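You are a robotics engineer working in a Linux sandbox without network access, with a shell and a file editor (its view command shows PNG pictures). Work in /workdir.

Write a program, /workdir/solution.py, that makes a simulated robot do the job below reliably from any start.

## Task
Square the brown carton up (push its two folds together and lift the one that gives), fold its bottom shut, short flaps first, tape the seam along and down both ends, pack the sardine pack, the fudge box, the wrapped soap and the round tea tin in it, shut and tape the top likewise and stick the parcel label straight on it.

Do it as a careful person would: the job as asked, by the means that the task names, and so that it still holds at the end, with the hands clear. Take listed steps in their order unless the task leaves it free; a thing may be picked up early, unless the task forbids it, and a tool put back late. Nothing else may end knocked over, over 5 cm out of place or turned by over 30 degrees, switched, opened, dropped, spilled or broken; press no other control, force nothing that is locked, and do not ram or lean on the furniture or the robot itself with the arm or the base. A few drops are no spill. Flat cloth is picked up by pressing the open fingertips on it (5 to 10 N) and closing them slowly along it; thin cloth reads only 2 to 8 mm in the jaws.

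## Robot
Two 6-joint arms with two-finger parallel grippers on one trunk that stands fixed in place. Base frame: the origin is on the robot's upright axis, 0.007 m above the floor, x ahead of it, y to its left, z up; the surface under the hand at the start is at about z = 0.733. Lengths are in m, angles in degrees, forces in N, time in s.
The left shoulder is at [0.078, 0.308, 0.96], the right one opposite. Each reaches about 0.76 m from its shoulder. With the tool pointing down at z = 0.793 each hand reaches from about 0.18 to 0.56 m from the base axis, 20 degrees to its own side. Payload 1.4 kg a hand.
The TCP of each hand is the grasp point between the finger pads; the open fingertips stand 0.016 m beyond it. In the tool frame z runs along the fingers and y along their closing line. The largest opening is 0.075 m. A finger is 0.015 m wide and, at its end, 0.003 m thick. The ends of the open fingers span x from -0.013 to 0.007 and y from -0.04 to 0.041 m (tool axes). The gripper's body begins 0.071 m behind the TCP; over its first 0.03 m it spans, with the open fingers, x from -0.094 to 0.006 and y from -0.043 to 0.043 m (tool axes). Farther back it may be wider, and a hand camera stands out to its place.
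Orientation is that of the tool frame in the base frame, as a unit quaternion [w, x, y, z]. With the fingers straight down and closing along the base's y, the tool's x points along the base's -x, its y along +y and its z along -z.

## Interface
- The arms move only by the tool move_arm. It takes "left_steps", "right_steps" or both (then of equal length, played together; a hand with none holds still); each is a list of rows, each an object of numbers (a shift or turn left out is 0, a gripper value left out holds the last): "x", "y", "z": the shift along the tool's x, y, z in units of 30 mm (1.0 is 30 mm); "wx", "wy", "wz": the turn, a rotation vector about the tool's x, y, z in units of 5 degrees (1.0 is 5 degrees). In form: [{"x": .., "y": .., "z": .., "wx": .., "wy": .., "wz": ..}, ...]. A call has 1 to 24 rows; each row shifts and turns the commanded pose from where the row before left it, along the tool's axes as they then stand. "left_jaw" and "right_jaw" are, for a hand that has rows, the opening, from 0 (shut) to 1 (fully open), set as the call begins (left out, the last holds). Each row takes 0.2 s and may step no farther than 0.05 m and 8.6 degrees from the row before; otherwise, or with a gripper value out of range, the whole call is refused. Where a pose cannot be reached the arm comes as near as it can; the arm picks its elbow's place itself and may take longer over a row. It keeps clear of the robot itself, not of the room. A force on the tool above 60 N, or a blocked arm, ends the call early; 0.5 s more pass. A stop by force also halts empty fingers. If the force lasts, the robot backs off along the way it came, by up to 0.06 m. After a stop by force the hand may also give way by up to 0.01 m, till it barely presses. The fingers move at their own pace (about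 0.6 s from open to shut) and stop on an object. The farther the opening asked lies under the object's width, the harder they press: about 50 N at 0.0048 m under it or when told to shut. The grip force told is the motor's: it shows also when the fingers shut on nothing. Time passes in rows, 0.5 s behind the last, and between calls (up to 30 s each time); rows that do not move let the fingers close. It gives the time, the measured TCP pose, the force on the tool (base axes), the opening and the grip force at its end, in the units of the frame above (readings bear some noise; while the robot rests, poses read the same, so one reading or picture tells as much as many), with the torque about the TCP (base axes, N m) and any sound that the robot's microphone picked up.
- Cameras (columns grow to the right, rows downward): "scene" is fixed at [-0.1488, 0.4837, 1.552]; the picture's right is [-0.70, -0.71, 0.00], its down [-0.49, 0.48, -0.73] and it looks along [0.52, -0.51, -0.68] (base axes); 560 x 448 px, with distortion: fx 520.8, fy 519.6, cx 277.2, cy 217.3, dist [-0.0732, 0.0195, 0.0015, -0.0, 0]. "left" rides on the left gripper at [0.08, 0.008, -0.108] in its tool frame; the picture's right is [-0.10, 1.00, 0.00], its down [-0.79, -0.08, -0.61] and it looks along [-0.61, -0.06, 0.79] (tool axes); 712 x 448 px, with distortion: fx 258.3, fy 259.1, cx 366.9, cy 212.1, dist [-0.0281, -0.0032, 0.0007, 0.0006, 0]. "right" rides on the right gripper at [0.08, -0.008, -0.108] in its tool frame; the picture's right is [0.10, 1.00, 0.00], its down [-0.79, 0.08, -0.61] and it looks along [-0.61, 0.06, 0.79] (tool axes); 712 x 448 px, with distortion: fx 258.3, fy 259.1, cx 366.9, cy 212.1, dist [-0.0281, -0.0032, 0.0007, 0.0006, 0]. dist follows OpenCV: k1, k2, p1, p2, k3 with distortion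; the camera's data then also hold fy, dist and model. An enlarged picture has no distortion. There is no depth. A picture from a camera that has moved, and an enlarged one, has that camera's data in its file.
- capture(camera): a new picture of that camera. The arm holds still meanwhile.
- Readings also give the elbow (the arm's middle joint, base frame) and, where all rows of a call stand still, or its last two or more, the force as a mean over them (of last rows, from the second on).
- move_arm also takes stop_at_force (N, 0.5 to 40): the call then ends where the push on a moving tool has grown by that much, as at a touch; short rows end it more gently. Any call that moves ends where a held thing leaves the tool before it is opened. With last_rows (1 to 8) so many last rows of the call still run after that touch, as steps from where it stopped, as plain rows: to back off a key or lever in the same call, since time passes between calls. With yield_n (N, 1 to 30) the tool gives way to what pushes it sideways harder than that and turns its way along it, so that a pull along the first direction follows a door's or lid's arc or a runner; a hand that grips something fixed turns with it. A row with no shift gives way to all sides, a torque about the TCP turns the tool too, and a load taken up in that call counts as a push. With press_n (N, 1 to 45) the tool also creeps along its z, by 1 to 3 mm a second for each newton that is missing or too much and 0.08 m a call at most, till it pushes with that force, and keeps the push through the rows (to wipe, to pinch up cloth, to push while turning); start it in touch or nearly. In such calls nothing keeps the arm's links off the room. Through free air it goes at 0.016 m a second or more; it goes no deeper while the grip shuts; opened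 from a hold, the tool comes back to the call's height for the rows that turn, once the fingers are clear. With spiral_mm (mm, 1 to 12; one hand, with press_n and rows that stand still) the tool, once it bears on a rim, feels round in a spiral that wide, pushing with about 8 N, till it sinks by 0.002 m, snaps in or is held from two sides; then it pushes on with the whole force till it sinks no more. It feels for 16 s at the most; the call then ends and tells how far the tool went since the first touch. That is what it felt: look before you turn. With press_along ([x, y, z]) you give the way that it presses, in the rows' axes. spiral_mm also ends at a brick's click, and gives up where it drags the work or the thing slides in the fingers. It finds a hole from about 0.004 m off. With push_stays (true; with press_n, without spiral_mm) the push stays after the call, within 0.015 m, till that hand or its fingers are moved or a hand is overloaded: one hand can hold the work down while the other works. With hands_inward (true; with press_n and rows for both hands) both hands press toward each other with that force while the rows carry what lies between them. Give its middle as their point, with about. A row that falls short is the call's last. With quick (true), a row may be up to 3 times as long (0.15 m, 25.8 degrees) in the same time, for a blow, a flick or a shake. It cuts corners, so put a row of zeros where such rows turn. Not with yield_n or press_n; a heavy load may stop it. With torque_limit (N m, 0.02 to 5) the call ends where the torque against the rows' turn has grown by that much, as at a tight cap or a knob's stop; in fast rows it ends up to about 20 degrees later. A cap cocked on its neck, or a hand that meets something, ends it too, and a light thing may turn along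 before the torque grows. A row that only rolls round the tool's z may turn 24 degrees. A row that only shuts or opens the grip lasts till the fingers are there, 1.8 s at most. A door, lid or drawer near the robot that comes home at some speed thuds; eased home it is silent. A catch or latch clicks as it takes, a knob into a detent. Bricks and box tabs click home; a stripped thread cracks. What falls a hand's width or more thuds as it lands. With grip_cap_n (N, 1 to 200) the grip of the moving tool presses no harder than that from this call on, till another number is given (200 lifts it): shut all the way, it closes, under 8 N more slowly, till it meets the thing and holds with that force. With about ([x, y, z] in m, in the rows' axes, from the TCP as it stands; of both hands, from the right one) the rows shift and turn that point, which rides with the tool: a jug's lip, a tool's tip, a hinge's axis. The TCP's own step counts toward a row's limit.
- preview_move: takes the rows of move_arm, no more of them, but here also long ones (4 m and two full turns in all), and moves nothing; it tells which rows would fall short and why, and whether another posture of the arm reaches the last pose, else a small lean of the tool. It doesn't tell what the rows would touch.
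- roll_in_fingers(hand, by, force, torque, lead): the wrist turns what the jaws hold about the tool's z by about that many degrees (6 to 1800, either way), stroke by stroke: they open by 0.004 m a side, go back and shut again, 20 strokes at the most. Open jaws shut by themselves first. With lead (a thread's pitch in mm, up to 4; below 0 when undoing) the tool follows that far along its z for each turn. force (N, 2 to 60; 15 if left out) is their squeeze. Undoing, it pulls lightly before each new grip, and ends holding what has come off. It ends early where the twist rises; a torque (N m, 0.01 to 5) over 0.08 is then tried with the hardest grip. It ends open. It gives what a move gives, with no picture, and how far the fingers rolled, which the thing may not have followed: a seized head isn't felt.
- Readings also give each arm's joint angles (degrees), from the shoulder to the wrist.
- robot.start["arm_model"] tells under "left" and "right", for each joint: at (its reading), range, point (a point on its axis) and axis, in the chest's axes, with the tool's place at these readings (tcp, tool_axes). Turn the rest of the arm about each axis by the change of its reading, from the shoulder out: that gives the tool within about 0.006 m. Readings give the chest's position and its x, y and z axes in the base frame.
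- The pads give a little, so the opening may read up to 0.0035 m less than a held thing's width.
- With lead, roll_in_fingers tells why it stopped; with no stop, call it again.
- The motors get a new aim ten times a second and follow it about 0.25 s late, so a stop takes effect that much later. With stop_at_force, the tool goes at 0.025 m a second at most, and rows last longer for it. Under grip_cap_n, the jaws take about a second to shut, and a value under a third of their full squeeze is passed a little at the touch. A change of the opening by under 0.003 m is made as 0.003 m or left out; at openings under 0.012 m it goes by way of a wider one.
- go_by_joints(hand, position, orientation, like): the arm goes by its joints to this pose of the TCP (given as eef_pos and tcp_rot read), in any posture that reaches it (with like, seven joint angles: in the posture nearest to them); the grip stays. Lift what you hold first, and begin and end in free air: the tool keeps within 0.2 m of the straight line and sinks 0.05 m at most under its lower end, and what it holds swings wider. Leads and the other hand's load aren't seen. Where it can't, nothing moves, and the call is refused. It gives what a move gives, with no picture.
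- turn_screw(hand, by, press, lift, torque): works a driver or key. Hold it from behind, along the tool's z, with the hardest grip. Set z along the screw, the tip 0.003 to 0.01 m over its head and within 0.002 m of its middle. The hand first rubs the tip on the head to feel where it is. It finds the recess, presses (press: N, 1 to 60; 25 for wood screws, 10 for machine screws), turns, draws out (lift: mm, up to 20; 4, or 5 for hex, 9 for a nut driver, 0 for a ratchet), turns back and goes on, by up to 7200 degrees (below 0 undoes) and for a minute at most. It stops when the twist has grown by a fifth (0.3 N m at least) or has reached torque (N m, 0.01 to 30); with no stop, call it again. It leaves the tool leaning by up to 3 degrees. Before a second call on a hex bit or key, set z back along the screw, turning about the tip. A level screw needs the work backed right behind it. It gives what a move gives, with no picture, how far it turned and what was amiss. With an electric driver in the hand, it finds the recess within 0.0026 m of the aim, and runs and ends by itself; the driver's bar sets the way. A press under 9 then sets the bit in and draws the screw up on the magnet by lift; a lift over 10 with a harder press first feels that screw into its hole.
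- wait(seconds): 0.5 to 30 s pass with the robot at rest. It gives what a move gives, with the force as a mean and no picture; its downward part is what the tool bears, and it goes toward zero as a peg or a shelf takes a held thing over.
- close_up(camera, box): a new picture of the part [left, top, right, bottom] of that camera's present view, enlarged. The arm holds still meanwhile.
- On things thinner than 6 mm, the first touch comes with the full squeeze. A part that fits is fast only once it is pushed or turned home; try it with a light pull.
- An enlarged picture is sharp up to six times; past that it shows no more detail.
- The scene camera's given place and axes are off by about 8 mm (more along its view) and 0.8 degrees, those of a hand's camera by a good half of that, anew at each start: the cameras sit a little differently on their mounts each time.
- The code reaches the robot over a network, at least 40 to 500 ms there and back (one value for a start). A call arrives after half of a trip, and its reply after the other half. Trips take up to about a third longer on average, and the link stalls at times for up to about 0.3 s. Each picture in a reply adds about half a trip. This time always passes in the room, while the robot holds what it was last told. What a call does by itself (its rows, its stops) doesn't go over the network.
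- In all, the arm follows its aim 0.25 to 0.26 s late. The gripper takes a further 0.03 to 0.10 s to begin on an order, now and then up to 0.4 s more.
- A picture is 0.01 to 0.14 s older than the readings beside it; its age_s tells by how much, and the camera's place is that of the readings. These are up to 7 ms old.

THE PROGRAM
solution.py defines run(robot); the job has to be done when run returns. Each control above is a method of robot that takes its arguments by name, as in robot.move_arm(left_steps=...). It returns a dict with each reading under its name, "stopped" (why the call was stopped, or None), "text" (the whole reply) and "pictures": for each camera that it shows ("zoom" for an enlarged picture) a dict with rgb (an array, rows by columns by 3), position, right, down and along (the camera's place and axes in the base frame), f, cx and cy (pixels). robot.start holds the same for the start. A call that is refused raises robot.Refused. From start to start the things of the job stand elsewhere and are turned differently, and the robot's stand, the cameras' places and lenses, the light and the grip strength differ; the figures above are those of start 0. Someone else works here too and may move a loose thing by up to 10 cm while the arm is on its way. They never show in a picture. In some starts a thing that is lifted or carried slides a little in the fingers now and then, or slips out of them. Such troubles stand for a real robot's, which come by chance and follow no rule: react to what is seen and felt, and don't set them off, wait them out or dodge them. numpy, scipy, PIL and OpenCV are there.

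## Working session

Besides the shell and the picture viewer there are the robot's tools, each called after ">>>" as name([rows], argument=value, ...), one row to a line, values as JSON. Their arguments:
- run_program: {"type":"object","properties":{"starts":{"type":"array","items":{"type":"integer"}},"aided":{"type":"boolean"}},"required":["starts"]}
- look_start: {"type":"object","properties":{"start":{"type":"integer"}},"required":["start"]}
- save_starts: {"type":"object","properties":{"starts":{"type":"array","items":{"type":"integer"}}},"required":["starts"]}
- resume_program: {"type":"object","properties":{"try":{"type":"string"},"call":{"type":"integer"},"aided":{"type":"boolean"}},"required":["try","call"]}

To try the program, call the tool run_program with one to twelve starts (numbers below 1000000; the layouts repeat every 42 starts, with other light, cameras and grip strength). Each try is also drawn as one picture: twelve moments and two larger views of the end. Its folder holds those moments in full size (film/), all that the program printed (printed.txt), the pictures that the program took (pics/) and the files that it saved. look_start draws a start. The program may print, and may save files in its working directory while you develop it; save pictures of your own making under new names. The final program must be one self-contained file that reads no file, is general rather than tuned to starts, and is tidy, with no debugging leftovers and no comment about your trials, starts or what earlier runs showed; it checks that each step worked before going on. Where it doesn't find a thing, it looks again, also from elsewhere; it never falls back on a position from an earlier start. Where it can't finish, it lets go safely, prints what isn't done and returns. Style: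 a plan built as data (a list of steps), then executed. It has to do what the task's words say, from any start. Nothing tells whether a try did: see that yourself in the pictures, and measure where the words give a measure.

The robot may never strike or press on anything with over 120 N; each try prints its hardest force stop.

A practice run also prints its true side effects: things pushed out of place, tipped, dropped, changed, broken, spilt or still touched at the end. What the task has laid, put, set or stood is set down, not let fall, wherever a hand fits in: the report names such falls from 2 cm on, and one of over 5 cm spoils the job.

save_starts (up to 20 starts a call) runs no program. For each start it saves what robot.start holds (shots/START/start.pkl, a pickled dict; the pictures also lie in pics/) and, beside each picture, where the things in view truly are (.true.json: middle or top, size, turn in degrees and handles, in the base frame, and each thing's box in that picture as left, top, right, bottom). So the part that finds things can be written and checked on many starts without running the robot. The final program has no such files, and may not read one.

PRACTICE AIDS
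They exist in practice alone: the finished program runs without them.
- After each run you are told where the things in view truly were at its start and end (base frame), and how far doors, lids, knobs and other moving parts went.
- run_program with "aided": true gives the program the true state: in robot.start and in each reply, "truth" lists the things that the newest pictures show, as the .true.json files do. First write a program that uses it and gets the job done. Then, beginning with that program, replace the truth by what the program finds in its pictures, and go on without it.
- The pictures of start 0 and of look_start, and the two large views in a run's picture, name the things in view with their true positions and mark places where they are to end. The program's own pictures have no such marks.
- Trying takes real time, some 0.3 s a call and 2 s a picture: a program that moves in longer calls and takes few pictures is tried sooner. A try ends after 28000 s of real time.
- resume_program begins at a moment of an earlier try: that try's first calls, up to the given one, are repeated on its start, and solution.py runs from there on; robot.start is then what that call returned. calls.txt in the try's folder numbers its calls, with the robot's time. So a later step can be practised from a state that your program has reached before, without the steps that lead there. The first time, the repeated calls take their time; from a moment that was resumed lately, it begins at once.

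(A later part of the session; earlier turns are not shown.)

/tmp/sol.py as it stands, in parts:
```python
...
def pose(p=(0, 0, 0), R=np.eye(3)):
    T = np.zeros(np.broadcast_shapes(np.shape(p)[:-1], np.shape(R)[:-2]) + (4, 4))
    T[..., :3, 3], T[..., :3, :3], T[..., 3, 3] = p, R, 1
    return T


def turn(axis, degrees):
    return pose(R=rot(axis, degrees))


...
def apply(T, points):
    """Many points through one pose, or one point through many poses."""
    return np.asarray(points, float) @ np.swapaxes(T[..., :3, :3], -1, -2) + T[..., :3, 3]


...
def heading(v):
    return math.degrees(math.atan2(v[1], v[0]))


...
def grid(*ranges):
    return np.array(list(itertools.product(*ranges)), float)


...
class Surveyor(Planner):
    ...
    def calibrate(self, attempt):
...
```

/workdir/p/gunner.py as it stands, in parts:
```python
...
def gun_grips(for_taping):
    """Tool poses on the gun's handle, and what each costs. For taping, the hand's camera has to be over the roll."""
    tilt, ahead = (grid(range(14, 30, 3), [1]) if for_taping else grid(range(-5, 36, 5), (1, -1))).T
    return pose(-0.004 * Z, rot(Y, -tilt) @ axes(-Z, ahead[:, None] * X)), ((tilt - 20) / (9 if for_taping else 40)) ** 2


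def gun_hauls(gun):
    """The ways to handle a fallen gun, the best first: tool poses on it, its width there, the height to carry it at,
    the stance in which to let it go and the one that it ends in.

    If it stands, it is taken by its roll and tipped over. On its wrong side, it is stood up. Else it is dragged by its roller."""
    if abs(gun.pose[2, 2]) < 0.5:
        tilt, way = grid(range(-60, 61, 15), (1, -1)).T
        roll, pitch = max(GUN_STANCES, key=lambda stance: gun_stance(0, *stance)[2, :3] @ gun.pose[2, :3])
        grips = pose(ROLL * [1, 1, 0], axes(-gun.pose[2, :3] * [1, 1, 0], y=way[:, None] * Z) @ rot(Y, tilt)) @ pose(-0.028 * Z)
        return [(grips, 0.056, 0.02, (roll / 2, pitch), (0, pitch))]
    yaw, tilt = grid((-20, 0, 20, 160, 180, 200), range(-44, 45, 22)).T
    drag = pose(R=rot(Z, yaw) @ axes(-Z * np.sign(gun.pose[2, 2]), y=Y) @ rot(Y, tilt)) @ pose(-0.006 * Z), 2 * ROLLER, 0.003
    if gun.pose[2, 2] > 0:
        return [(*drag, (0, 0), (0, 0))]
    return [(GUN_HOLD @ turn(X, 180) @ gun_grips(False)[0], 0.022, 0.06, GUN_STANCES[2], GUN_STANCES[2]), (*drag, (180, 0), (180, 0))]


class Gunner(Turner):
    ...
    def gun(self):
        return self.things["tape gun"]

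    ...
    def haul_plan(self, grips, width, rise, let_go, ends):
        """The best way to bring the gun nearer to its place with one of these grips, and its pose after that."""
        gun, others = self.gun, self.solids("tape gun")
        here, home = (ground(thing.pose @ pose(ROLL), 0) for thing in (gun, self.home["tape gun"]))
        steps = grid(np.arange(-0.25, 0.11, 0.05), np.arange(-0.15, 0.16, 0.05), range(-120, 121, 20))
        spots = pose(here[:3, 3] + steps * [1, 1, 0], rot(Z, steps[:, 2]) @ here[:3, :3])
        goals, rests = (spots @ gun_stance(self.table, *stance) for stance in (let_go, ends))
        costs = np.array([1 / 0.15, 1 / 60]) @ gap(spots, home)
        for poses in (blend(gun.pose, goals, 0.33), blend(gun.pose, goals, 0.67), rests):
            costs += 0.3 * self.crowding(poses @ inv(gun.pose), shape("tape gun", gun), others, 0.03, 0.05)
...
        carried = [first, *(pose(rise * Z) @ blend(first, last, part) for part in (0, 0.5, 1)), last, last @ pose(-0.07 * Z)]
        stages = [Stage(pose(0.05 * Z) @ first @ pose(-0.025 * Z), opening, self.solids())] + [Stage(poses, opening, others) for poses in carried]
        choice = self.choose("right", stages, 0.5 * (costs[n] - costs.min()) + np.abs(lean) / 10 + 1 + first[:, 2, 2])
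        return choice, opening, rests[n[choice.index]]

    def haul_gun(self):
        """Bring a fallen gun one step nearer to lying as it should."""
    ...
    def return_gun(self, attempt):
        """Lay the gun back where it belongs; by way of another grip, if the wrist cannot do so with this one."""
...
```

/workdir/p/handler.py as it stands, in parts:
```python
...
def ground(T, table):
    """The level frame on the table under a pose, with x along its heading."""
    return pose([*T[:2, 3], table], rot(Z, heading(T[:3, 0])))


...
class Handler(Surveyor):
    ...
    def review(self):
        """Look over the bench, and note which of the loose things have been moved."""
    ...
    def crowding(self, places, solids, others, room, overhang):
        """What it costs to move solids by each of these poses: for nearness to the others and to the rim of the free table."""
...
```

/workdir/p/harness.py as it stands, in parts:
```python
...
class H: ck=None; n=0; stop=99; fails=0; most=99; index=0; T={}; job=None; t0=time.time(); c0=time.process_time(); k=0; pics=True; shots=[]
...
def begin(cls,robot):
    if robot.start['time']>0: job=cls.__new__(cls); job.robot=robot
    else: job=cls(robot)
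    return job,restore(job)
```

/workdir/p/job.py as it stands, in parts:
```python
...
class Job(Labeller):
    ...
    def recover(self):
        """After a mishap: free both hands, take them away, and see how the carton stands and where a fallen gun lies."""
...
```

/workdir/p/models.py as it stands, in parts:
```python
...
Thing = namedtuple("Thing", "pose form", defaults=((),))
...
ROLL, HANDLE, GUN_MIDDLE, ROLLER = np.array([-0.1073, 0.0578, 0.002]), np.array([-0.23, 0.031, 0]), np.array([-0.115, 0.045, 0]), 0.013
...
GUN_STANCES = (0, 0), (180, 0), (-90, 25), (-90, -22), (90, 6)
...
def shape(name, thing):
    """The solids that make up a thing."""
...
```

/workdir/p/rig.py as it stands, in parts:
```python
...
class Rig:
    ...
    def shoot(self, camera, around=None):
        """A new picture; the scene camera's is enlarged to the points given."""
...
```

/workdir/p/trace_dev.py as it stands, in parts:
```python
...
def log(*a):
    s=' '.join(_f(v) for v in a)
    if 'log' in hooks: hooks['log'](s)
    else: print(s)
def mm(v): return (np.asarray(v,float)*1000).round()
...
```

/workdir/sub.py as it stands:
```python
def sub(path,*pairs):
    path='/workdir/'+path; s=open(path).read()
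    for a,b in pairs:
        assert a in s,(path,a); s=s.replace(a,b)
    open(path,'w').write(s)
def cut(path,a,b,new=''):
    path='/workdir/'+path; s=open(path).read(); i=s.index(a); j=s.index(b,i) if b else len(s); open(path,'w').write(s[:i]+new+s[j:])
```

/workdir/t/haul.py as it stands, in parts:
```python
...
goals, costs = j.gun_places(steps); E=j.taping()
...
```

```bash
cd /workdir; cat > e1.py <<'E'
from sub import *
sub('p/gunner.py',('''        n, k = grid(np.argsort(costs)[:200], range(len(grips))).astype(int).T
        first, last, opening = gun.pose @ grips[k], goals[n] @ grips[k], min(OPEN, width + 0.03)
''','''        n, k, lean = grid(np.argsort(costs)[:150], range(len(grips)), (0, -14, 14)).astype(int).T
        first, last, opening = gun.pose @ grips[k] @ turn(X, lean), goals[n] @ grips[k], min(OPEN, width + 0.03)
'''),('''0.5 * (costs[n] - costs.min()) + 1 + first[:, 2, 2])''','''0.5 * (costs[n] - costs.min()) + np.abs(lean) / 10 + 1 + first[:, 2, 2])'''),
('''grid((-15, 0, 15, 165, 180, 195), range(-30, 31, 30))''','''grid((-20, 0, 20, 160, 180, 200), range(-44, 45, 22))'''))
E
PYTHONPATH=. python3 e1.py; cd t; python3 haul.py 2>&1 | cut -c1-200
```

```text
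home [ 455. -607.] -10 flat
[ 610. -344.] 136 flat (26 2.6) -> [ 560. -344.] 116 flat OK 4.4 0s
[ 656. -539.] 118 flip (22 114.4) (26 1.7) -> [ 406. -489.] -1 flip (22 0.6) -> [ 457. -588.] -60 up (56 0.2) -> [ 457. -588.] 4 flat OK 0.1 1s
[ 559. -387.] 151 up (56 5.4) -> [ 459. -537.] -103 flat OK 0.1 0s
[ 680. -387.] 176 up (56 4.6) -> [ 580. -537.] 114 flat (26 2.2) -> [ 380. -537.] 74 flat OK 0.4 1s
[ 611. -564.] 14 flat OK 0.5 0s
[ 639. -604.] -49 flat OK 0.1 0s
[ 510. -496.] 10 up (56 0.3) -> [ 460. -596.] -4 flat OK 0.1 0s
[ 457. -392.] -127 flip (22 5.4) (26 0.3) -> [ 407. -542.] -107 flip (22 0.7) -> [ 459. -591.] -67 up (56 0.2) -> [ 459. -591.] -2 flat OK 0.1 1s
[ 628. -401.] -112 up (56 2.3) -> [ 478. -551.] -94 flat OK 0.1 0s
[ 513. -471.] -39 flat OK 1.1 0s
[ 529. -433.] 115 up (56 2.3) -> [ 529. -533.] 61 flat OK 2.9 0s
[ 598. -535.] 140 flip (22 92.7) (26 0.7) -> [ 398. -485.] -119 flip (22 1.1) -> [ 500. -584.] -59 up (56 0.2) -> [ 450. -584.] 5 flat OK 0.1 1s
[ 489. -414.] 30 up (56 0.2) -> [ 489. -564.] -3 flat OK 0.1 0s
[ 668. -341.] 86 up (56 42.7) FAIL [('right', np.float64(42.72), 'margin', -18, 'lack', array([0. , 0.9, 0.6, 0. , 0. , 0. , 0. ]), 'q', array([ -6.,  72., -76.,  81.,  15., -88.]))] 0s
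[ 439. -537.] 54 up (56 0.3) -> [ 439. -587.] 0 flat OK 0.1 0s
[ 553. -337.] 83 up (56 1.8) -> [ 453. -487.] -38 flat OK 0.0 0s
[ 541. -595.] 32 flat OK 1.4 0s
[ 592. -551.] -118 up (56 27.5) FAIL [('right', np.float64(27.54), 'margin', -10, 'lack', array([0., 0., 0., 0., 0., 0., 0.]), 'q', array([-30.,  71., -76.,  82.,  -0.,  88.]))] 0s
[ 703. -523.] 37 flat (26 83.8) FAIL [('right', np.float64(83.78), 'margin', -43, 'lack', array([0.2, 1.5, 1.5, 0.2, 0.2, 0.4, 0. ]), 'q', array([-24.,  87., -76.,  44.,  27., 147.]))] 0s
[ 569. -496.] -136 up (56 2.0) -> [ 469. -596.] -170 flat (26 0.6) -> [ 469. -596.] -110 flat OK 0.0 1s
[ 571. -452.] -77 up (56 0.6) -> [ 471. -602.] -59 flat OK 0.0 0s
[ 542. -364.] -103 up (56 2.1) -> [ 442. -514.] 142 flat (26 1.7) -> [ 442. -614.] -137 flat OK 0.7 1s
[ 710. -674.] -49 flat (26 90.6) FAIL [('right', np.float64(90.59), 'margin', -52, 'lack', array([0. , 0.1, 0. , 0.2, 0.2, 0.4, 0. ]), 'q', array([ -34.,   87.,  -76.,   36.,  -11., -169.]))] 0s
[ 707. -618.] -9 up (56 1.3) -> [ 457. -518.] 16 flat OK 0.1 0s
```

```bash
cd /workdir; cat > solution.py <<'E'
import os; os.environ['OPENBLAS_NUM_THREADS']='1'
import sys; sys.path.insert(0,'/workdir/p')
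from job import *
import harness, gunner
def tell(j,tag):
    j.shoot('scene'); t=harness.H.T['blue tape gun']; G=j.gun.pose
    log('==',tag,'true',t['centre'],t['yaw'],t['tilt'],'mine',mm(apply(G,[-.1405,.0495,0])),round(heading(G[:3,0])),G[2,:3].round(2))
def run(robot):
    j,i=harness.begin(Job,robot); j.calibrate(0); real=gunner.gun_hauls; home=j.home['tape gun']
    try:
        gunner.gun_hauls=lambda g:[(GUN_HOLD@gun_grips(False)[0],.022,.06,GUN_STANCES[2],GUN_STANCES[2])]
        j.haul_gun(); tell(j,'stood')
        gunner.gun_hauls=lambda g:[(*real(g)[0][:3],(-135,25),(180,25))]
        j.home['tape gun']=Thing(pose([.08,0,0])@home.pose@pose(ROLL)@turn(Z,100)@pose(-ROLL))
        j.haul_gun(); tell(j,'flipped')
    except Failed as e: log('FAILED',e); j.recover()
    gunner.gun_hauls=real; j.home['tape gun']=home
    hg=j.haul_gun
    def h(): hg(); tell(j,'hauled')
    j.haul_gun=h
    for k in range(3):
        try: j.return_gun(k); tell(j,'back'); break
        except Failed as e: log('FAILED',e); j.recover(); j.review()
E
```

```text
(no output)
```

>>> run_program(starts=[10,3,5,7], aided=true)

```text
start 10: the program ran to its end; ended at 436 s after 259 calls; force stops 0; side effects: none; picture: runs/107_start10/film.png
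truly, at the start (base frame, m): brown carton middle [0.467, -0.163, 0.742], turned -55.0 degrees; sardine pack middle [0.395, 0.126, 0.755], turned 79.0 degrees; brown carton inside top [0.43, -0.188, 0.829], turned -55.0 degrees; fudge box middle [0.271, 0.103, 0.758], turned 62.0 degrees; wrapped soap middle [0.321, 0.257, 0.755], turned 180.0 degrees; round tea tin middle [0.405, 0.012, 0.761], turned 96.0 degrees; parcel label middle [0.517, 0.122, 0.816], turned -54.0 degrees; brown carton left bottom flap middle [0.373, -0.186, 0.749], turned to 0.0 degrees (shut 90.0, open 0.0); brown carton front bottom flap middle [0.39, -0.217, 0.742], turned to 0.0 degrees (shut 90.0, open 0.0); brown carton left wall middle [0.447, -0.134, 0.749], turned to 2.0 degrees (shut 90.0, open 0.0); brown carton left top flap middle [0.52, -0.082, 0.749], turned to 0.0 degrees (shut 90.0, open 0.0); brown carton front top flap middle [0.544, -0.109, 0.742], turned to 0.0 degrees (shut 90.0, open 0.0); brown carton back bottom flap middle [0.488, -0.356, 0.752], turned to 0.0 degrees (shut 90.0, open 0.0); brown carton back wall middle [0.565, -0.302, 0.752], turned to 178.0 degrees (shut 90.0, open 0.0); brown carton right bottom flap middle [0.511, -0.382, 0.745], turned to -0.0 degrees (shut 90.0, open 0.0); brown carton back top flap middle [0.641, -0.248, 0.752], turned to 0.0 degrees (shut 90.0, open 0.0)
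truly, at the end (base frame, m): brown carton middle [0.467, -0.162, 0.742], turned -55.0 degrees; sardine pack middle [0.395, 0.126, 0.755], turned 79.0 degrees; brown carton inside top [0.43, -0.188, 0.829], turned -55.0 degrees; fudge box middle [0.271, 0.103, 0.758], turned 62.0 degrees; wrapped soap middle [0.321, 0.257, 0.755], turned 180.0 degrees; round tea tin middle [0.405, 0.012, 0.761], turned 96.0 degrees; parcel label middle [0.517, 0.122, 0.816], turned -54.0 degrees; brown carton back bottom flap middle [0.488, -0.355, 0.752], turned to 0.0 degrees (shut 90.0, open 0.0); brown carton front bottom flap middle [0.39, -0.216, 0.742], turned to 0.0 degrees (shut 90.0, open 0.0); brown carton left bottom flap middle [0.373, -0.185, 0.749], turned to 0.0 degrees (shut 90.0, open 0.0); brown carton right bottom flap middle [0.511, -0.382, 0.745], turned to -0.0 degrees (shut 90.0, open 0.0); label feeder middle [0.538, 0.138, 0.778], turned -54.0 degrees; brown carton back wall middle [0.564, -0.301, 0.752], turned to 178.0 degrees (shut 90.0, open 0.0); brown carton left wall middle [0.446, -0.134, 0.749], turned to 2.0 degrees (shut 90.0, open 0.0); brown carton right wall middle [0.585, -0.33, 0.745], turned to 2.0 degrees (shut 90.0, open 0.0); brown carton left top flap middle [0.52, -0.082, 0.749], turned to 0.0 degrees (shut 90.0, open 0.0)
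truly, parts that move: brown carton left bottom flap turns from 90 (shut) to 0 (open) degrees: 0 at the start, 0 to 0 on the way, 0 at the end; brown carton front bottom flap turns from 90 (shut) to 0 (open) degrees: 0 at the start, 0 to 0 on the way, 0 at the end; brown carton left wall turns from 90 (shut) to 0 (open) degrees: 2 at the start, 2 to 2 on the way, 2 at the end; brown carton left top flap turns from 90 (shut) to 0 (open) degrees: 0 at the start, 0 to 0 on the way, 0 at the end; brown carton front top flap turns from 90 (shut) to 0 (open) degrees: 0 at the start, 0 to 0 on the way, 0 at the end; brown carton back bottom flap turns from 90 (shut) to 0 (open) degrees: 0 at the start, 0 to 0 on the way, 0 at the end; brown carton back wall turns from 90 (shut) to 0 (open) degrees: 178 at the start, 178 to 178 on the way, 178 at the end; brown carton right bottom flap turns from 90 (shut) to 0 (open) degrees: -0 at the start, -0 to -0 on the way, -0 at the end

start 3: the program ran to its end; ended at 312 s after 182 calls; force stops 0; side effects: none; picture: runs/107_start3/film.png
truly, at the start (base frame, m): brown carton middle [0.308, -0.283, 0.743], turned -82.0 degrees; sardine pack middle [0.36, 0.131, 0.754], turned 136.0 degrees; brown carton inside top [0.264, -0.289, 0.83], turned -82.0 degrees; fudge box middle [0.373, -0.08, 0.759], turned -121.0 degrees; wrapped soap middle [0.287, -0.016, 0.755], turned 72.0 degrees; round tea tin middle [0.508, 0.089, 0.76], turned -80.0 degrees; parcel label middle [0.537, -0.078, 0.816], turned -112.0 degrees; brown carton left bottom flap middle [0.214, -0.26, 0.75], turned to 0.0 degrees (shut 90.0, open 0.0); brown carton front bottom flap middle [0.215, -0.295, 0.743], turned to 0.0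 degrees (shut 90.0, open 0.0); brown carton left wall middle [0.303, -0.248, 0.75], turned to 2.0 degrees (shut 90.0, open 0.0); brown carton back bottom flap middle [0.238, -0.464, 0.753], turned to 0.0 degrees (shut 90.0, open 0.0); brown carton left top flap middle [0.392, -0.236, 0.75], turned to 0.0 degrees (shut 90.0, open 0.0); brown carton back wall middle [0.331, -0.451, 0.753], turned to 178.0 degrees (shut 90.0, open 0.0); brown carton front top flap middle [0.401, -0.27, 0.743], turned to 0.0 degrees (shut 90.0, open 0.0); brown carton right bottom flap middle [0.247, -0.498, 0.746], turned to -0.0 degrees (shut 90.0, open 0.0); brown carton right wall middle [0.336, -0.486, 0.746], turned to 2.0 degrees (shut 90.0, open 0.0)
truly, at the end (base frame, m): brown carton middle [0.308, -0.28, 0.743], turned -83.0 degrees; sardine pack middle [0.36, 0.131, 0.754], turned 136.0 degrees; brown carton inside top [0.264, -0.286, 0.83], turned -83.0 degrees; fudge box middle [0.373, -0.08, 0.759], turned -121.0 degrees; wrapped soap middle [0.287, -0.016, 0.755], turned 72.0 degrees; round tea tin middle [0.508, 0.089, 0.76], turned -80.0 degrees; parcel label middle [0.537, -0.078, 0.816], turned -112.0 degrees; blue tape gun middle [0.369, -0.763, 0.77], turned -6.0 degrees; brown carton right bottom flap middle [0.245, -0.495, 0.746], turned to 0.2 degrees (shut 90.0, open 0.0); brown carton right wall middle [0.334, -0.483, 0.746], turned to 2.0 degrees (shut 90.0, open 0.0); brown carton right top flap middle [0.423, -0.472, 0.746], turned to 0.0 degrees (shut 90.0, open 0.0); brown carton back bottom flap middle [0.237, -0.46, 0.753], turned to 0.1 degrees (shut 90.0, open 0.0); brown carton back wall middle [0.33, -0.448, 0.753], turned to 178.0 degrees (shut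 90.0, open 0.0); brown carton back top flap middle [0.423, -0.436, 0.753], turned to 0.1 degrees (shut 90.0, open 0.0); letter scale middle [0.677, -0.845, 0.756], turned -107.0 degrees; label feeder middle [0.561, -0.087, 0.779], turned -112.0 degrees
truly, parts that move: brown carton left bottom flap turns from 90 (shut) to 0 (open) degrees: 0 at the start, 0 to 0.1 on the way, 0.1 at the end; brown carton front bottom flap turns from 90 (shut) to 0 (open) degrees: 0 at the start, 0 to 0 on the way, 0 at the end; brown carton left wall turns from 90 (shut) to 0 (open) degrees: 2 at the start, 2 to 2 on the way, 2 at the end; brown carton back bottom flap turns from 90 (shut) to 0 (open) degrees: 0 at the start, 0 to 0.1 on the way, 0.1 at the end; brown carton left top flap turns from 90 (shut) to 0 (open) degrees: 0 at the start, 0 to 0.1 on the way, 0.1 at the end; brown carton back wall turns from 90 (shut) to 0 (open) degrees: 178 at the start, 178 to 178 on the way, 178 at the end; brown carton front top flap turns from 90 (shut) to 0 (open) degrees: 0 at the start, 0 to 0 on the way, -0 at the end; brown carton right bottom flap turns from 90 (shut) to 0 (open) degrees: -0 at the start, -0 to 0.2 on the way, 0.2 at the end

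start 5: the program ran to its end; ended at 243 s after 131 calls; force stops 0; side effects: none; picture: runs/107_start5/film.png
truly, at the start (base frame, m): brown carton middle [0.559, -0.234, 0.747], turned -107.0 degrees; sardine pack middle [0.446, 0.19, 0.76], turned -41.0 degrees; brown carton inside top [0.516, -0.221, 0.834], turned -107.0 degrees; fudge box middle [0.443, 0.029, 0.763], turned -14.0 degrees; wrapped soap middle [0.576, 0.091, 0.76], turned 36.0 degrees; round tea tin middle [0.576, -0.055, 0.765], turned -117.0 degrees; parcel label middle [0.689, -0.034, 0.821], turned -107.0 degrees; brown carton front bottom flap middle [0.469, -0.206, 0.747], turned to 0.0 degrees (shut 90.0, open 0.0); brown carton left bottom flap middle [0.483, -0.174, 0.754], turned to 0.0 degrees (shut 90.0, open 0.0); brown carton back bottom flap middle [0.42, -0.369, 0.757], turned to 0.0 degrees (shut 90.0, open 0.0); brown carton left wall middle [0.569, -0.2, 0.754], turned to 2.0 degrees (shut 90.0, open 0.0); brown carton back wall middle [0.509, -0.396, 0.757], turned to 178.0 degrees (shut 90.0, open 0.0); brown carton left top flap middle [0.655, -0.227, 0.754], turned to 0.0 degrees (shut 90.0, open 0.0); brown carton front top flap middle [0.649, -0.261, 0.747], turned to 0.0 degrees (shut 90.0, open 0.0); brown carton back top flap middle [0.599, -0.424, 0.757], turned to 0.0 degrees (shut 90.0, open 0.0)
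truly, at the end (base frame, m): brown carton middle [0.559, -0.234, 0.747], turned -107.0 degrees; sardine pack middle [0.446, 0.19, 0.76], turned -41.0 degrees; brown carton inside top [0.516, -0.221, 0.834], turned -107.0 degrees; fudge box middle [0.443, 0.029, 0.763], turned -14.0 degrees; wrapped soap middle [0.576, 0.091, 0.76], turned 36.0 degrees; round tea tin middle [0.576, -0.055, 0.765], turned -117.0 degrees; parcel label middle [0.689, -0.034, 0.821], turned -107.0 degrees; blue tape gun middle [0.372, -0.698, 0.774], turned 11.0 degrees; brown carton right bottom flap middle [0.413, -0.404, 0.75], turned to -0.0 degrees (shut 90.0, open 0.0); brown carton right wall middle [0.499, -0.43, 0.75], turned to 2.0 degrees (shut 90.0, open 0.0); brown carton back bottom flap middle [0.42, -0.369, 0.757], turned to 0.0 degrees (shut 90.0, open 0.0); brown carton back wall middle [0.509, -0.396, 0.757], turned to 178.0 degrees (shut 90.0, open 0.0); letter scale middle [0.72, -0.789, 0.761], turned -110.0 degrees; brown carton back top flap middle [0.599, -0.424, 0.757], turned to 0.0 degrees (shut 90.0, open 0.0); brown carton left bottom flap middle [0.483, -0.174, 0.754], turned to 0.0 degrees (shut 90.0, open 0.0)
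truly, parts that move: brown carton front bottom flap turns from 90 (shut) to 0 (open) degrees: 0 at the start, 0 to 0 on the way, 0 at the end; brown carton left bottom flap turns from 90 (shut) to 0 (open) degrees: 0 at the start, 0 to 0 on the way, 0 at the end; brown carton back bottom flap turns from 90 (shut) to 0 (open) degrees: 0 at the start, 0 to 0 on the way, 0 at the end; brown carton left wall turns from 90 (shut) to 0 (open) degrees: 2 at the start, 2 to 2 on the way, 2 at the end; brown carton back wall turns from 90 (shut) to 0 (open) degrees: 178 at the start, 178 to 178 on the way, 178 at the end; brown carton left top flap turns from 90 (shut) to 0 (open) degrees: 0 at the start, 0 to 0 on the way, 0 at the end; brown carton front top flap turns from 90 (shut) to 0 (open) degrees: 0 at the start, 0 to 0 on the way, 0 at the end; brown carton back top flap turns from 90 (shut) to 0 (open) degrees: 0 at the start, 0 to 0 on the way, 0 at the end

start 7: the program ran to its end; ended at 145 s after 70 calls; force stops 0; side effects: none; picture: runs/107_start7/film.png
truly, at the start (base frame, m): brown carton middle [0.462, -0.329, 0.738], turned -98.0 degrees; sardine pack middle [0.411, 0.12, 0.75], turned 166.0 degrees; brown carton inside top [0.418, -0.323, 0.825], turned -98.0 degrees; fudge box middle [0.409, -0.11, 0.754], turned 57.0 degrees; wrapped soap middle [0.446, 0.002, 0.75], turned -86.0 degrees; round tea tin middle [0.287, -0.148, 0.756], turned -127.0 degrees; parcel label middle [0.557, -0.031, 0.812], turned -104.0 degrees; brown carton left bottom flap middle [0.378, -0.282, 0.745], turned to 0.0 degrees (shut 90.0, open 0.0); brown carton front bottom flap middle [0.369, -0.316, 0.738], turned to 0.0 degrees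 (shut 90.0, open 0.0); brown carton left wall middle [0.467, -0.294, 0.745], turned to 2.0 degrees (shut 90.0, open 0.0); brown carton back bottom flap middle [0.345, -0.484, 0.748], turned to 0.0 degrees (shut 90.0, open 0.0); brown carton right bottom flap middle [0.344, -0.519, 0.741], turned to -0.0 degrees (shut 90.0, open 0.0); brown carton left top flap middle [0.556, -0.307, 0.745], turned to 0.0 degrees (shut 90.0, open 0.0); brown carton back wall middle [0.438, -0.497, 0.748], turned to 178.0 degrees (shut 90.0, open 0.0); brown carton front top flap middle [0.555, -0.343, 0.738], turned to 0.0 degrees (shut 90.0, open 0.0); brown carton back top flap middle [0.531, -0.511, 0.748], turned to 0.0 degrees (shut 90.0, open 0.0)
truly, at the end (base frame, m): brown carton middle [0.462, -0.329, 0.738], turned -98.0 degrees; sardine pack middle [0.411, 0.12, 0.75], turned 166.0 degrees; brown carton inside top [0.418, -0.323, 0.825], turned -98.0 degrees; fudge box middle [0.409, -0.11, 0.754], turned 57.0 degrees; wrapped soap middle [0.446, 0.002, 0.75], turned -86.0 degrees; round tea tin middle [0.287, -0.148, 0.756], turned -127.0 degrees; parcel label middle [0.557, -0.031, 0.812], turned -104.0 degrees; brown carton back bottom flap middle [0.345, -0.484, 0.748], turned to 0.0 degrees (shut 90.0, open 0.0); brown carton right bottom flap middle [0.344, -0.519, 0.741], turned to -0.0 degrees (shut 90.0, open 0.0); brown carton back wall middle [0.438, -0.497, 0.748], turned to 178.0 degrees (shut 90.0, open 0.0); brown carton right wall middle [0.433, -0.532, 0.741], turned to 2.0 degrees (shut 90.0, open 0.0); label feeder middle [0.583, -0.038, 0.774], turned -104.0 degrees; brown carton front bottom flap middle [0.369, -0.316, 0.738], turned to 0.0 degrees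 (shut 90.0, open 0.0); brown carton left bottom flap middle [0.378, -0.282, 0.745], turned to 0.0 degrees (shut 90.0, open 0.0); blue tape gun middle [0.342, -0.738, 0.765], turned 11.0 degrees; brown carton back top flap middle [0.531, -0.511, 0.748], turned to 0.0 degrees (shut 90.0, open 0.0)
truly, parts that move: brown carton left bottom flap turns from 90 (shut) to 0 (open) degrees: 0 at the start, 0 to 0 on the way, 0 at the end; brown carton front bottom flap turns from 90 (shut) to 0 (open) degrees: 0 at the start, 0 to 0 on the way, 0 at the end; brown carton left wall turns from 90 (shut) to 0 (open) degrees: 2 at the start, 2 to 2 on the way, 2 at the end; brown carton back bottom flap turns from 90 (shut) to 0 (open) degrees: 0 at the start, 0 to 0 on the way, 0 at the end; brown carton right bottom flap turns from 90 (shut) to 0 (open) degrees: -0 at the start, -0 to -0 on the way, -0 at the end; brown carton left top flap turns from 90 (shut) to 0 (open) degrees: 0 at the start, 0 to 0 on the way, 0 at the end; brown carton back wall turns from 90 (shut) to 0 (open) degrees: 178 at the start, 178 to 178 on the way, 178 at the end; brown carton front top flap turns from 90 (shut) to 0 (open) degrees: 0 at the start, 0 to 0 on the way, 0 at the end
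```

```bash
cd /workdir; for s in 10 3 5 7; do echo "## $s"; grep -E "==|haul|FAILED|HEARD|gripped|call |off by|lag|CRASH" runs/107_start$s/log.txt | cut -c1-190; done
```

```text
## 10
46    haul (0.022 0.06 (-90 25) (-90 25)) ((r 0.2)) [540 -565 794] 1.02
58    gripped tape gun 22 22 58.1
68 == stood true (0.513 -0.566 0.818) 2 90 mine [519 -568 816] 1 [-0.42 -0.91 -0]
68    haul (0.056 0.02 (-135 25) (180 25)) ((r 0.2)) [645 -566 768] 35.6
76    gripped tape gun 53 56 57.6
86 == flipped true (0.59 -0.654 0.768) 63 176 mine [598 -653 772] 61 [0 0 -1]
86    gun is off by 54 180
86    haul (0.022 0.06 (-90 25) (-90 25)) ((right 45.2 margin -22 lack [0 0 0 0 0 0 0] q [-40 78 -76 77 17 -97])) [423 -477 794] -39.3
86    haul (0.026 0.003 (180 0) (180 0)) ((r 1.8)) [571 -528 768] 0.716
96 FAILED the jaws missed the tape gun
111    gun is off by 54 180
111    haul (0.022 0.06 (-90 25) (-90 25)) ((right 45.3 margin -22 lack [0 0 0 0 0 0 0] q [-40 78 -76 78 17 -98])) [421 -477 794] -38.8
111    haul (0.026 0.003 (180 0) (180 0)) ((r 1.9)) [569 -529 768] 1.22
123 == hauled true (0.593 -0.662 0.768) 109 174 mine [598 -662 769] 105 [0 0 -1]
123    haul (0.022 0.06 (-90 25) (-90 25)) ((right 74.2 margin -35 lack [0 0 0 0 0 0 0.1] q [-40 79 -76 80 11 -144])) [597 -530 794] -175
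123    haul (0.026 0.003 (180 0) (180 0)) ((r 0.7)) [447 -528 768] -155
133    gripped tape gun 24 26 58.3
143 == hauled true (0.532 -0.594 0.768) 172 176 mine [536 -595 767] 170 [0 0 -1]
143    haul (0.022 0.06 (-90 25) (-90 25)) ((right 63.7 margin -35 lack [0 0 0 0 0 0 0] q [-40 79 -76 90 14 149])) [606 -530 794] -69.8
143    haul (0.026 0.003 (180 0) (180 0)) ((r 0.4)) [455 -531 768] -150
153    gripped tape gun 36 26 58.2
162 == hauled true (0.491 -0.522 0.768) -149 176 mine [493 -522 769] -148 [0 0 -1]
162    haul (0.022 0.06 (-90 25) (-90 25)) ((right 2.98 margin 15 lack [0 0 0 0 0 0 0] q [-19 53 -29 53 -5 -51])) [560 -585 794] -168
171    gripped tape gun 22 22 57.5
181 == hauled true (0.571 -0.563 0.818) -162 90 mine [571 -564 816] -163 [-0.42 -0.91 -0]
181    haul (0.056 0.02 (-45 25) (0 25)) ((r 1.2)) [596 -574 772] -138
190    gripped tape gun 54 56 57.8
199 == hauled true (0.608 -0.534 0.769) -129 0 mine [608 -543 770] -129 [-0 0 1]
199 FAILED the right hand lacks reach or room
214    gun is off by 21 130
214    haul (0.026 0.003 (0 0) (0 0)) ((r 0.2)) [594 -574 772] -129
224    gripped tape gun 24 26 57.7
233 == hauled true (0.609 -0.536 0.769) -127 0 mine [610 -543 770] -128 [-0 0 1]
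233    haul (0.026 0.003 (0 0) (0 0)) ((r 0.3)) [596 -575 772] -128
243    lag [-11 15 -31] [0 -0 -9] [495 -642 50]
243 FAILED the fingers met something on their way to the tape gun
## 3
46    haul (0.022 0.06 (-90 25) (-90 25)) ((r 2)) [402 -774 794] 9.13
57    gripped tape gun 22 22 58
67 == stood true (0.384 -0.774 0.818) 11 90 mine [386 -785 817] 11 [-0.43 -0.91 0]
67    haul (0.056 0.02 (-135 25) (180 25)) ((right 2.54 margin 6 lack [0 0 0 0 0 0 0] q [-61 58 -45 60 9 111])) [462 -728 768] 45.9
75    lag [-25 22 -57] [2 -2 -11]
75 FAILED the right hand was held up
87    gun is off by 45 92.6
87    haul (0.056 0.02 (-45 25) (0 25)) ((right 2.63 margin 10 lack [0 0 0 0 0 0 0] q [-58 56 -44 53 21 -60])) [364 -723 772] -24.7
93 == hauled true (0.414 -0.793 0.818) 10 90 mine [416 -798 818] 10 [-0.42 -0.91 0]
93    haul (0.056 0.02 (-45 25) (0 25)) ((right 3.16 margin 23 lack [0.5 0 0 0 0 0 0] q [-66 54 -23 18 48 -48])) [392 -742 772] -5.21
99 == hauled true (0.362 -0.805 0.79) 13 90 mine [360 -807 786] 10 [0.1 0.99 0]
99    haul (0.056 0.02 (45 6) (0 6)) ((r 1.8)) [392 -753 772] 16.2
108    gripped tape gun 54 56 55.7
117 == hauled true (0.358 -0.755 0.77) 36 180 mine [365 -762 772] 35 [0 0 -1]
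117    haul (0.022 0.06 (-90 25) (-90 25)) ((right 3.63 margin 4 lack [0 0 0 0 0 0 0] q [-70 59 -39 63 36 -98])) [399 -749 794] -65.3
128    gripped tape gun 22 22 58.2
139 == hauled true (0.365 -0.682 0.792) -64 90 mine [363 -692 794] -66 [0.37 -0.93 0]
139    haul (0.056 0.02 (-45 -22) (0 -22)) ((r 1.4)) [379 -772 772] -48.4
148    gripped tape gun 58 56 57.3
157 == hauled true (0.323 -0.737 0.77) -71 0 mine [327 -745 770] -71 [0 0 1]
166    gripped tape gun 22 22 58
181    gun is off by 16 15.2
182 == back true (0.369 -0.763 0.77) -6 0 mine [376 -767 773] -6 [-0.01 -0.01 1]
## 5
46    haul (0.022 0.06 (-90 25) (-90 25)) ((r 0.3)) [402 -684 796] 30.9
54    gripped tape gun 22 22 52.3
67 == stood true (0.267 -0.726 0.795) 26 90 mine [273 -734 791] 25 [0.37 -0.93 -0]
67    haul (0.056 0.02 (-135 25) (180 25)) ((r 0.8)) [402 -668 770] 40.3
77    gripped tape gun 54 56 53.2
86 == flipped true (0.359 -0.658 0.795) 48 90 mine [362 -663 794] 48 [0.37 -0.93 -0]
86    gun is off by 67 91
86    haul (0.056 0.02 (-45 -22) (0 -22)) ((r 1.6)) [383 -637 774] -74.4
97    gripped tape gun 54 56 52.9
107 == hauled true (0.315 -0.619 0.774) -76 0 mine [316 -626 771] -76 [0 -0 1]
116    gripped tape gun 22 22 53.3
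130    gun is off by 5 0.545
131 == back true (0.372 -0.698 0.774) 11 0 mine [375 -699 768] 11 [-0 0 1]
## 7
46    haul (0.022 0.06 (-90 25) (-90 25)) ((r 0.5)) [371 -729 789] 7
57    lag [-0 7 -9] [1 0 -3] [304 -775 19]
57 FAILED the fingers met something on their way to the tape gun
69    gun is off by 3 0.535
70 == back true (0.342 -0.738 0.765) 11 0 mine [340 -745 765] 6 [-0 -0 1]
```

```bash
cd /workdir; sed -n '/^4[4-9] /,/^58 /p' runs/107_start7/log.txt | cut -c1-200 | head -20; grep -E "^5[2-7] " runs/107_start7/read.txt | sed 's/.* r \[/[/'; sed -n '/def lag/,/def play/p;/def creep/,/def ease/p' p/rig.py
```

```text
46 trim [4 5 3 -3 -27 59 3 -6 1 -9 -6 -3 0 2 -0 3 -8 2 -1 10 -5 -28 13 17 5 -2 -1 -6 4 1 0 -1 0 2 -10 -1 -0 3 -18 5 -6 14] table 736 chi [3 4 0 0 2 6 4 7 4 6 3 4 4 4 2 2 1 2 4 2 0 1] 22
46   seen feeder 0.72/0.72 683 [557 -33 75] -14 ERR [-0 -2 -2] 0.3 []
46   seen tape gun 0.60/0.60 1308 [485 -775 28] 7 ERR [1 -2 -1] 0 []
46   seen sardine pack 0.63/0.63 326 [411 119 14] 166 ERR [-0 -1 -0] -0.3 [-0.01]
46   seen fudge box 0.84/0.84 824 [409 -111 18] 57 ERR [0 -1 -0] -0.3 [-0.02]
46   seen wrapped soap 0.75/0.75 518 [445 0 13] 94 ERR [-1 -2 -1] 0.2 [-0.03]
46   seen tea tin 0.63/0.69 436 [287 -149 21] 60 ERR [0 -1 0] 0 [-0.09]
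46    haul (0.022 0.06 (-90 25) (-90 25)) ((r 0.5)) [371 -729 789] 7
52   seen tape gun 0.65/0.65 127 [484 -778 28] 6 ERR [1 -5 -1] -0.5 []
57    lag [-0 7 -9] [1 0 -3] [304 -775 19]
57 FAILED the fingers met something on their way to the tape gun
69   seen carton 0.80/0.80 347 [461 -332 90] yaw 82 roll 90 pitch 0 c 2 top [-0 -0 2 1] bot [-1 0 1 1] ERR [-1 -3 1] -0.3 [0 -0 -0 2 1 -1 0 1 1]
69    gun is off by 3 0.535
70 == back true (0.342 -0.738 0.765) 11 0 mine [340 -745 765] 6 [-0 -0 1]
[300 -757 796] q [-76 62 65 50 57 97] F [0 -1 2] w 52.1 0
[302 -764 796] q [-76 62 65 48 57 98] F [0 0 4] w 52.1 0
[301 -766 771] q [-77 65 64 45 57 97] F [-1 5 7] w 52.1 0
[301 -766 770] q [-77 65 65 45 57 97] F [-2 7 8] w 52.1 1
[301 -766 770] q [-77 66 64 46 57 98] F [-4 9 12] w 52.1 0
    def lag(self, side):
        """From the working point to where it should be."""
        return apply(self.arms[side].forward(self.aim[side]), self.load[side].point) - self.point(side)

    def opening(self, side):
        return self.reply[side + "_grip_width"]

    def has_lost(self, side, before):
        """Whether the jaws, which stood at this opening before, may have lost something that they are meant to hold."""
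        meant = 0.0005 < self.opening(side) < 0.015 or self.load[side].name or self.load[side].weight
        return bool(meant) and self.opening(side) < max(0.012, before - 0.002)

    def give(self, side, q, force):
        """How far the joints yield under the hand's load and this push."""
        load = self.load[side]
        torque = np.einsum("...ij,...i", self.arms[side].jacobian(q, load.point), force) + load.weight * self.arms[side].jacobian(q, load.middle)[..., 2, :]
        return torque / STIFFNESS

    def rubbing(self, side, q):
        """How far friction holds the joints back, going the way they last went."""
        return self.drag[side] * self.friction[side] * [1, 1 + 0.8 * max(math.sin(q[1]), -0.3), 1, 1, 1, 1]

    def effort(self, side):
        """The force that the working point exerts, as the joints' yielding shows it."""
        q = self.joints(side)
        strain = AS_READ[side].inverse(self.sent[side])[0] + self.arms[side].offsets - q - self.give(side, q, np.zeros(3)) - self.rubbing(side, q)
        return np.linalg.lstsq(self.arms[side].jacobian(q, self.load[side].point).T / (STIFFNESS * FRICTION)[:, None], strain / FRICTION, rcond=None)[0]

    def leads(self, side, path, forces):
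        """By how much the command must run ahead of each joint vector, against friction and softness."""
        at, drags = self.joints(side), []
        for q in path + 0.2 * (self.give(side, path, forces) - self.give(side, path, self.push[side])):
            moving = 1 - np.exp(-((q - at) / 0.004) ** 2)
            self.drag[side] = self.drag[side] + moving * (np.sign(q - at) - self.drag[side])
            at = at + moving * (q - at)
            drags.append(self.rubbing(side, q))
        return np.array(drags) + self.bias[side] - self.arms[side].offsets + self.give(side, path, forces)

    def learn_friction(self, side):
        """After a move through free air: joints that fell short have more friction than was thought."""
        short = np.clip((self.aim[side] - self.joints(side)) * self.drag[side] ** 3, -0.015, 0.015)
        self.friction[side] = np.clip(self.friction[side] + 0.2 * short, 0.3 * FRICTION, 2.5 * FRICTION)

    def play(self, paths, push=None, jaws=None, **options):
    def creep(self, goals, within=0.003, tries=3, most=12.0, loose=None, **options):
        """Move, then make up for what the hands lack, but not along the loose ways or beyond a force. True if they got there."""
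        for left in range(tries)[::-1]:
            self.move(goals, **options)
            goals, lacks = {side: self.arms[side].forward(self.aim[side]) for side in goals}, {}
            for side, goal in goals.items():
                ways = np.reshape((loose or {}).get(side, []), (-1, 3))
                goal = pose(-ways.T @ ways @ self.lag(side)) @ goal
                far, turned = gap(goal @ pose(self.load[side].point), self.hand(side) @ pose(self.load[side].point))
                if max(far, 0.0012 * turned) > within:
                    lacks[side] = np.clip(self.arms[side].inverse(goal)[0] - self.joints(side), -0.15, 0.15)
            if not lacks:
                return True
            for side, lack in lacks.items() if left else ():
                strain = np.linalg.norm(self.effort(side) - self.push[side]) / most
                kept = np.median([0 * lack, self.bias[side], self.bias[side] + lack], 0)
                self.bias[side] = np.where(lack * self.drag[side] > 0, self.bias[side] + lack, kept) / max(1, strain)
        return False

    def ease(self, *sides, **push):
```

```bash
cd /workdir; cat > e1.py <<'E'
from sub import *
sub('p/gunner.py',('''        here, home = (ground(thing.pose @ pose(ROLL), 0) for thing in (gun, self.home["tape gun"]))
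        steps = grid(np.arange(-0.25, 0.11, 0.05), np.arange(-0.15, 0.16, 0.05), range(-120, 121, 20))
        spots = pose(here[:3, 3] + steps * [1, 1, 0], rot(Z, steps[:, 2]) @ here[:3, :3])
''','''        steps = grid(np.arange(-0.25, 0.11, 0.05), np.arange(-0.15, 0.16, 0.05), range(-100, 101, 20))
        spots = pose((apply(gun.pose, ROLL) + steps) * [1, 1, 0], rot(Z, heading(gun.pose[:3, 0]) + steps[:, 2]))
'''),('''        costs = np.array([1 / 0.15, 1 / 60]) @ gap(spots, home)
''','''        costs = np.array([1 / 0.07, 1 / 90]) @ gap(spots @ pose(-ROLL) @ GUN_HOLD, ground(self.home["tape gun"].pose @ GUN_HOLD, 0))
'''),('''costs += 0.3 * self.crowding(poses @ inv(gun.pose), shape("tape gun", gun), others, 0.03, 0.05)''','''costs += 0.2 * self.crowding(poses @ inv(gun.pose), shape("tape gun", gun), others, 0.03, 0.06)'''))
E
PYTHONPATH=. python3 e1.py; cd t; python3 haul.py 2>&1 | cut -c1-170; python3 smoke.py 2>&1 | tail -32 | cut -c1-160
```

```text
home [ 455. -607.] -10 flat
[ 610. -344.] 136 flat (26 2.8) -> [ 460. -494.] 76 flat OK 0.8 0s
[ 656. -539.] 118 flip (22 108.5) (26 1.1) -> [ 406. -589.] 38 flip (22 1.3) -> [ 457. -588.] -61 up (56 0.3) -> [ 457. -588.] 3 flat OK 0.1 1s
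[ 559. -387.] 151 up (56 6.5) -> [ 409. -537.] -123 flat OK 0.2 0s
[ 680. -387.] 176 up (56 4.5) -> [ 580. -537.] 114 flat (26 1.3) -> [ 380. -537.] 74 flat OK 0.4 1s
[ 611. -564.] 14 flat OK 0.5 0s
[ 639. -604.] -49 flat OK 0.1 0s
[ 510. -496.] 10 up (56 0.5) -> [ 460. -596.] -4 flat OK 0.1 0s
[ 457. -392.] -127 flip (22 5.8) (26 0.1) -> [ 307. -542.] 132 flip (22 1.5) -> [ 357. -694.] 172 up (56 0.3) -> [ 307. -594.] 157 flat OK 0.5 1s
[ 628. -401.] -112 up (56 2.6) -> [ 478. -551.] -94 flat OK 0.1 0s
[ 513. -471.] -39 flat OK 1.1 0s
[ 529. -433.] 115 up (56 2.1) -> [ 379. -533.] 101 flat OK 0.7 0s
[ 598. -535.] 140 flip (22 93.4) (26 0.3) -> [ 348. -535.] 100 flip (22 2.3) -> [ 348. -687.] -179 up (56 0.3) -> [ 298. -587.] 145 flat OK 0.5 1s
[ 489. -414.] 30 up (56 0.2) -> [ 439. -564.] 16 flat OK 0.1 0s
[ 668. -341.] 86 up (56 42.9) FAIL [('right', np.float64(42.91), 'margin', -18, 'lack', array([0. , 0.9, 0.6, 0. , 0. , 0. , 0. ]), 'q', array([ -6.,  72., -76.,  81.,  1
[ 439. -537.] 54 up (56 0.3) -> [ 439. -587.] 0 flat OK 0.1 0s
[ 553. -337.] 83 up (56 1.9) -> [ 453. -487.] -18 flat OK 0.1 0s
[ 541. -595.] 32 flat OK 1.4 0s
[ 592. -551.] -118 up (56 27.9) FAIL [('right', np.float64(27.88), 'margin', -10, 'lack', array([0., 0., 0., 0., 0., 0., 0.]), 'q', array([-30.,  71., -76.,  82.,  -0.,  
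[ 703. -523.] 37 flat (26 83.7) FAIL [('right', np.float64(83.68), 'margin', -43, 'lack', array([0.2, 1.5, 1.5, 0.2, 0.2, 0.4, 0. ]), 'q', array([-24.,  87., -76.,  44., 
[ 569. -496.] -136 up (56 1.2) -> [ 319. -596.] 149 flat OK 0.6 0s
[ 571. -452.] -77 up (56 0.7) -> [ 471. -602.] -59 flat OK 0.0 0s
[ 542. -364.] -103 up (56 1.5) -> [ 292. -514.] 162 flat OK 0.3 0s
[ 710. -674.] -49 flat (26 91.3) FAIL [('right', np.float64(91.3), 'margin', -52, 'lack', array([0. , 0.1, 0. , 0.2, 0.2, 0.4, 0. ]), 'q', array([ -34.,   87.,  -76.,   3
[ 707. -618.] -9 up (56 1.2) -> [ 457. -568.] 16 flat OK 0.1 0s
lay_handy ok; pack the fingers met something on their way to the sardine pack; open_up ok; square ok; square ok; crease_short ok; fold_short ok; fold_long ok; s
 lay_label CRASH ['lay_label:94', 'check_label:41', 'fit:165'] object of type 'NoneType' has no len()

 press_label CRASH ['press_label:124', 'refit:103', 'fit:165'] object of type 'NoneType' has no len()
```

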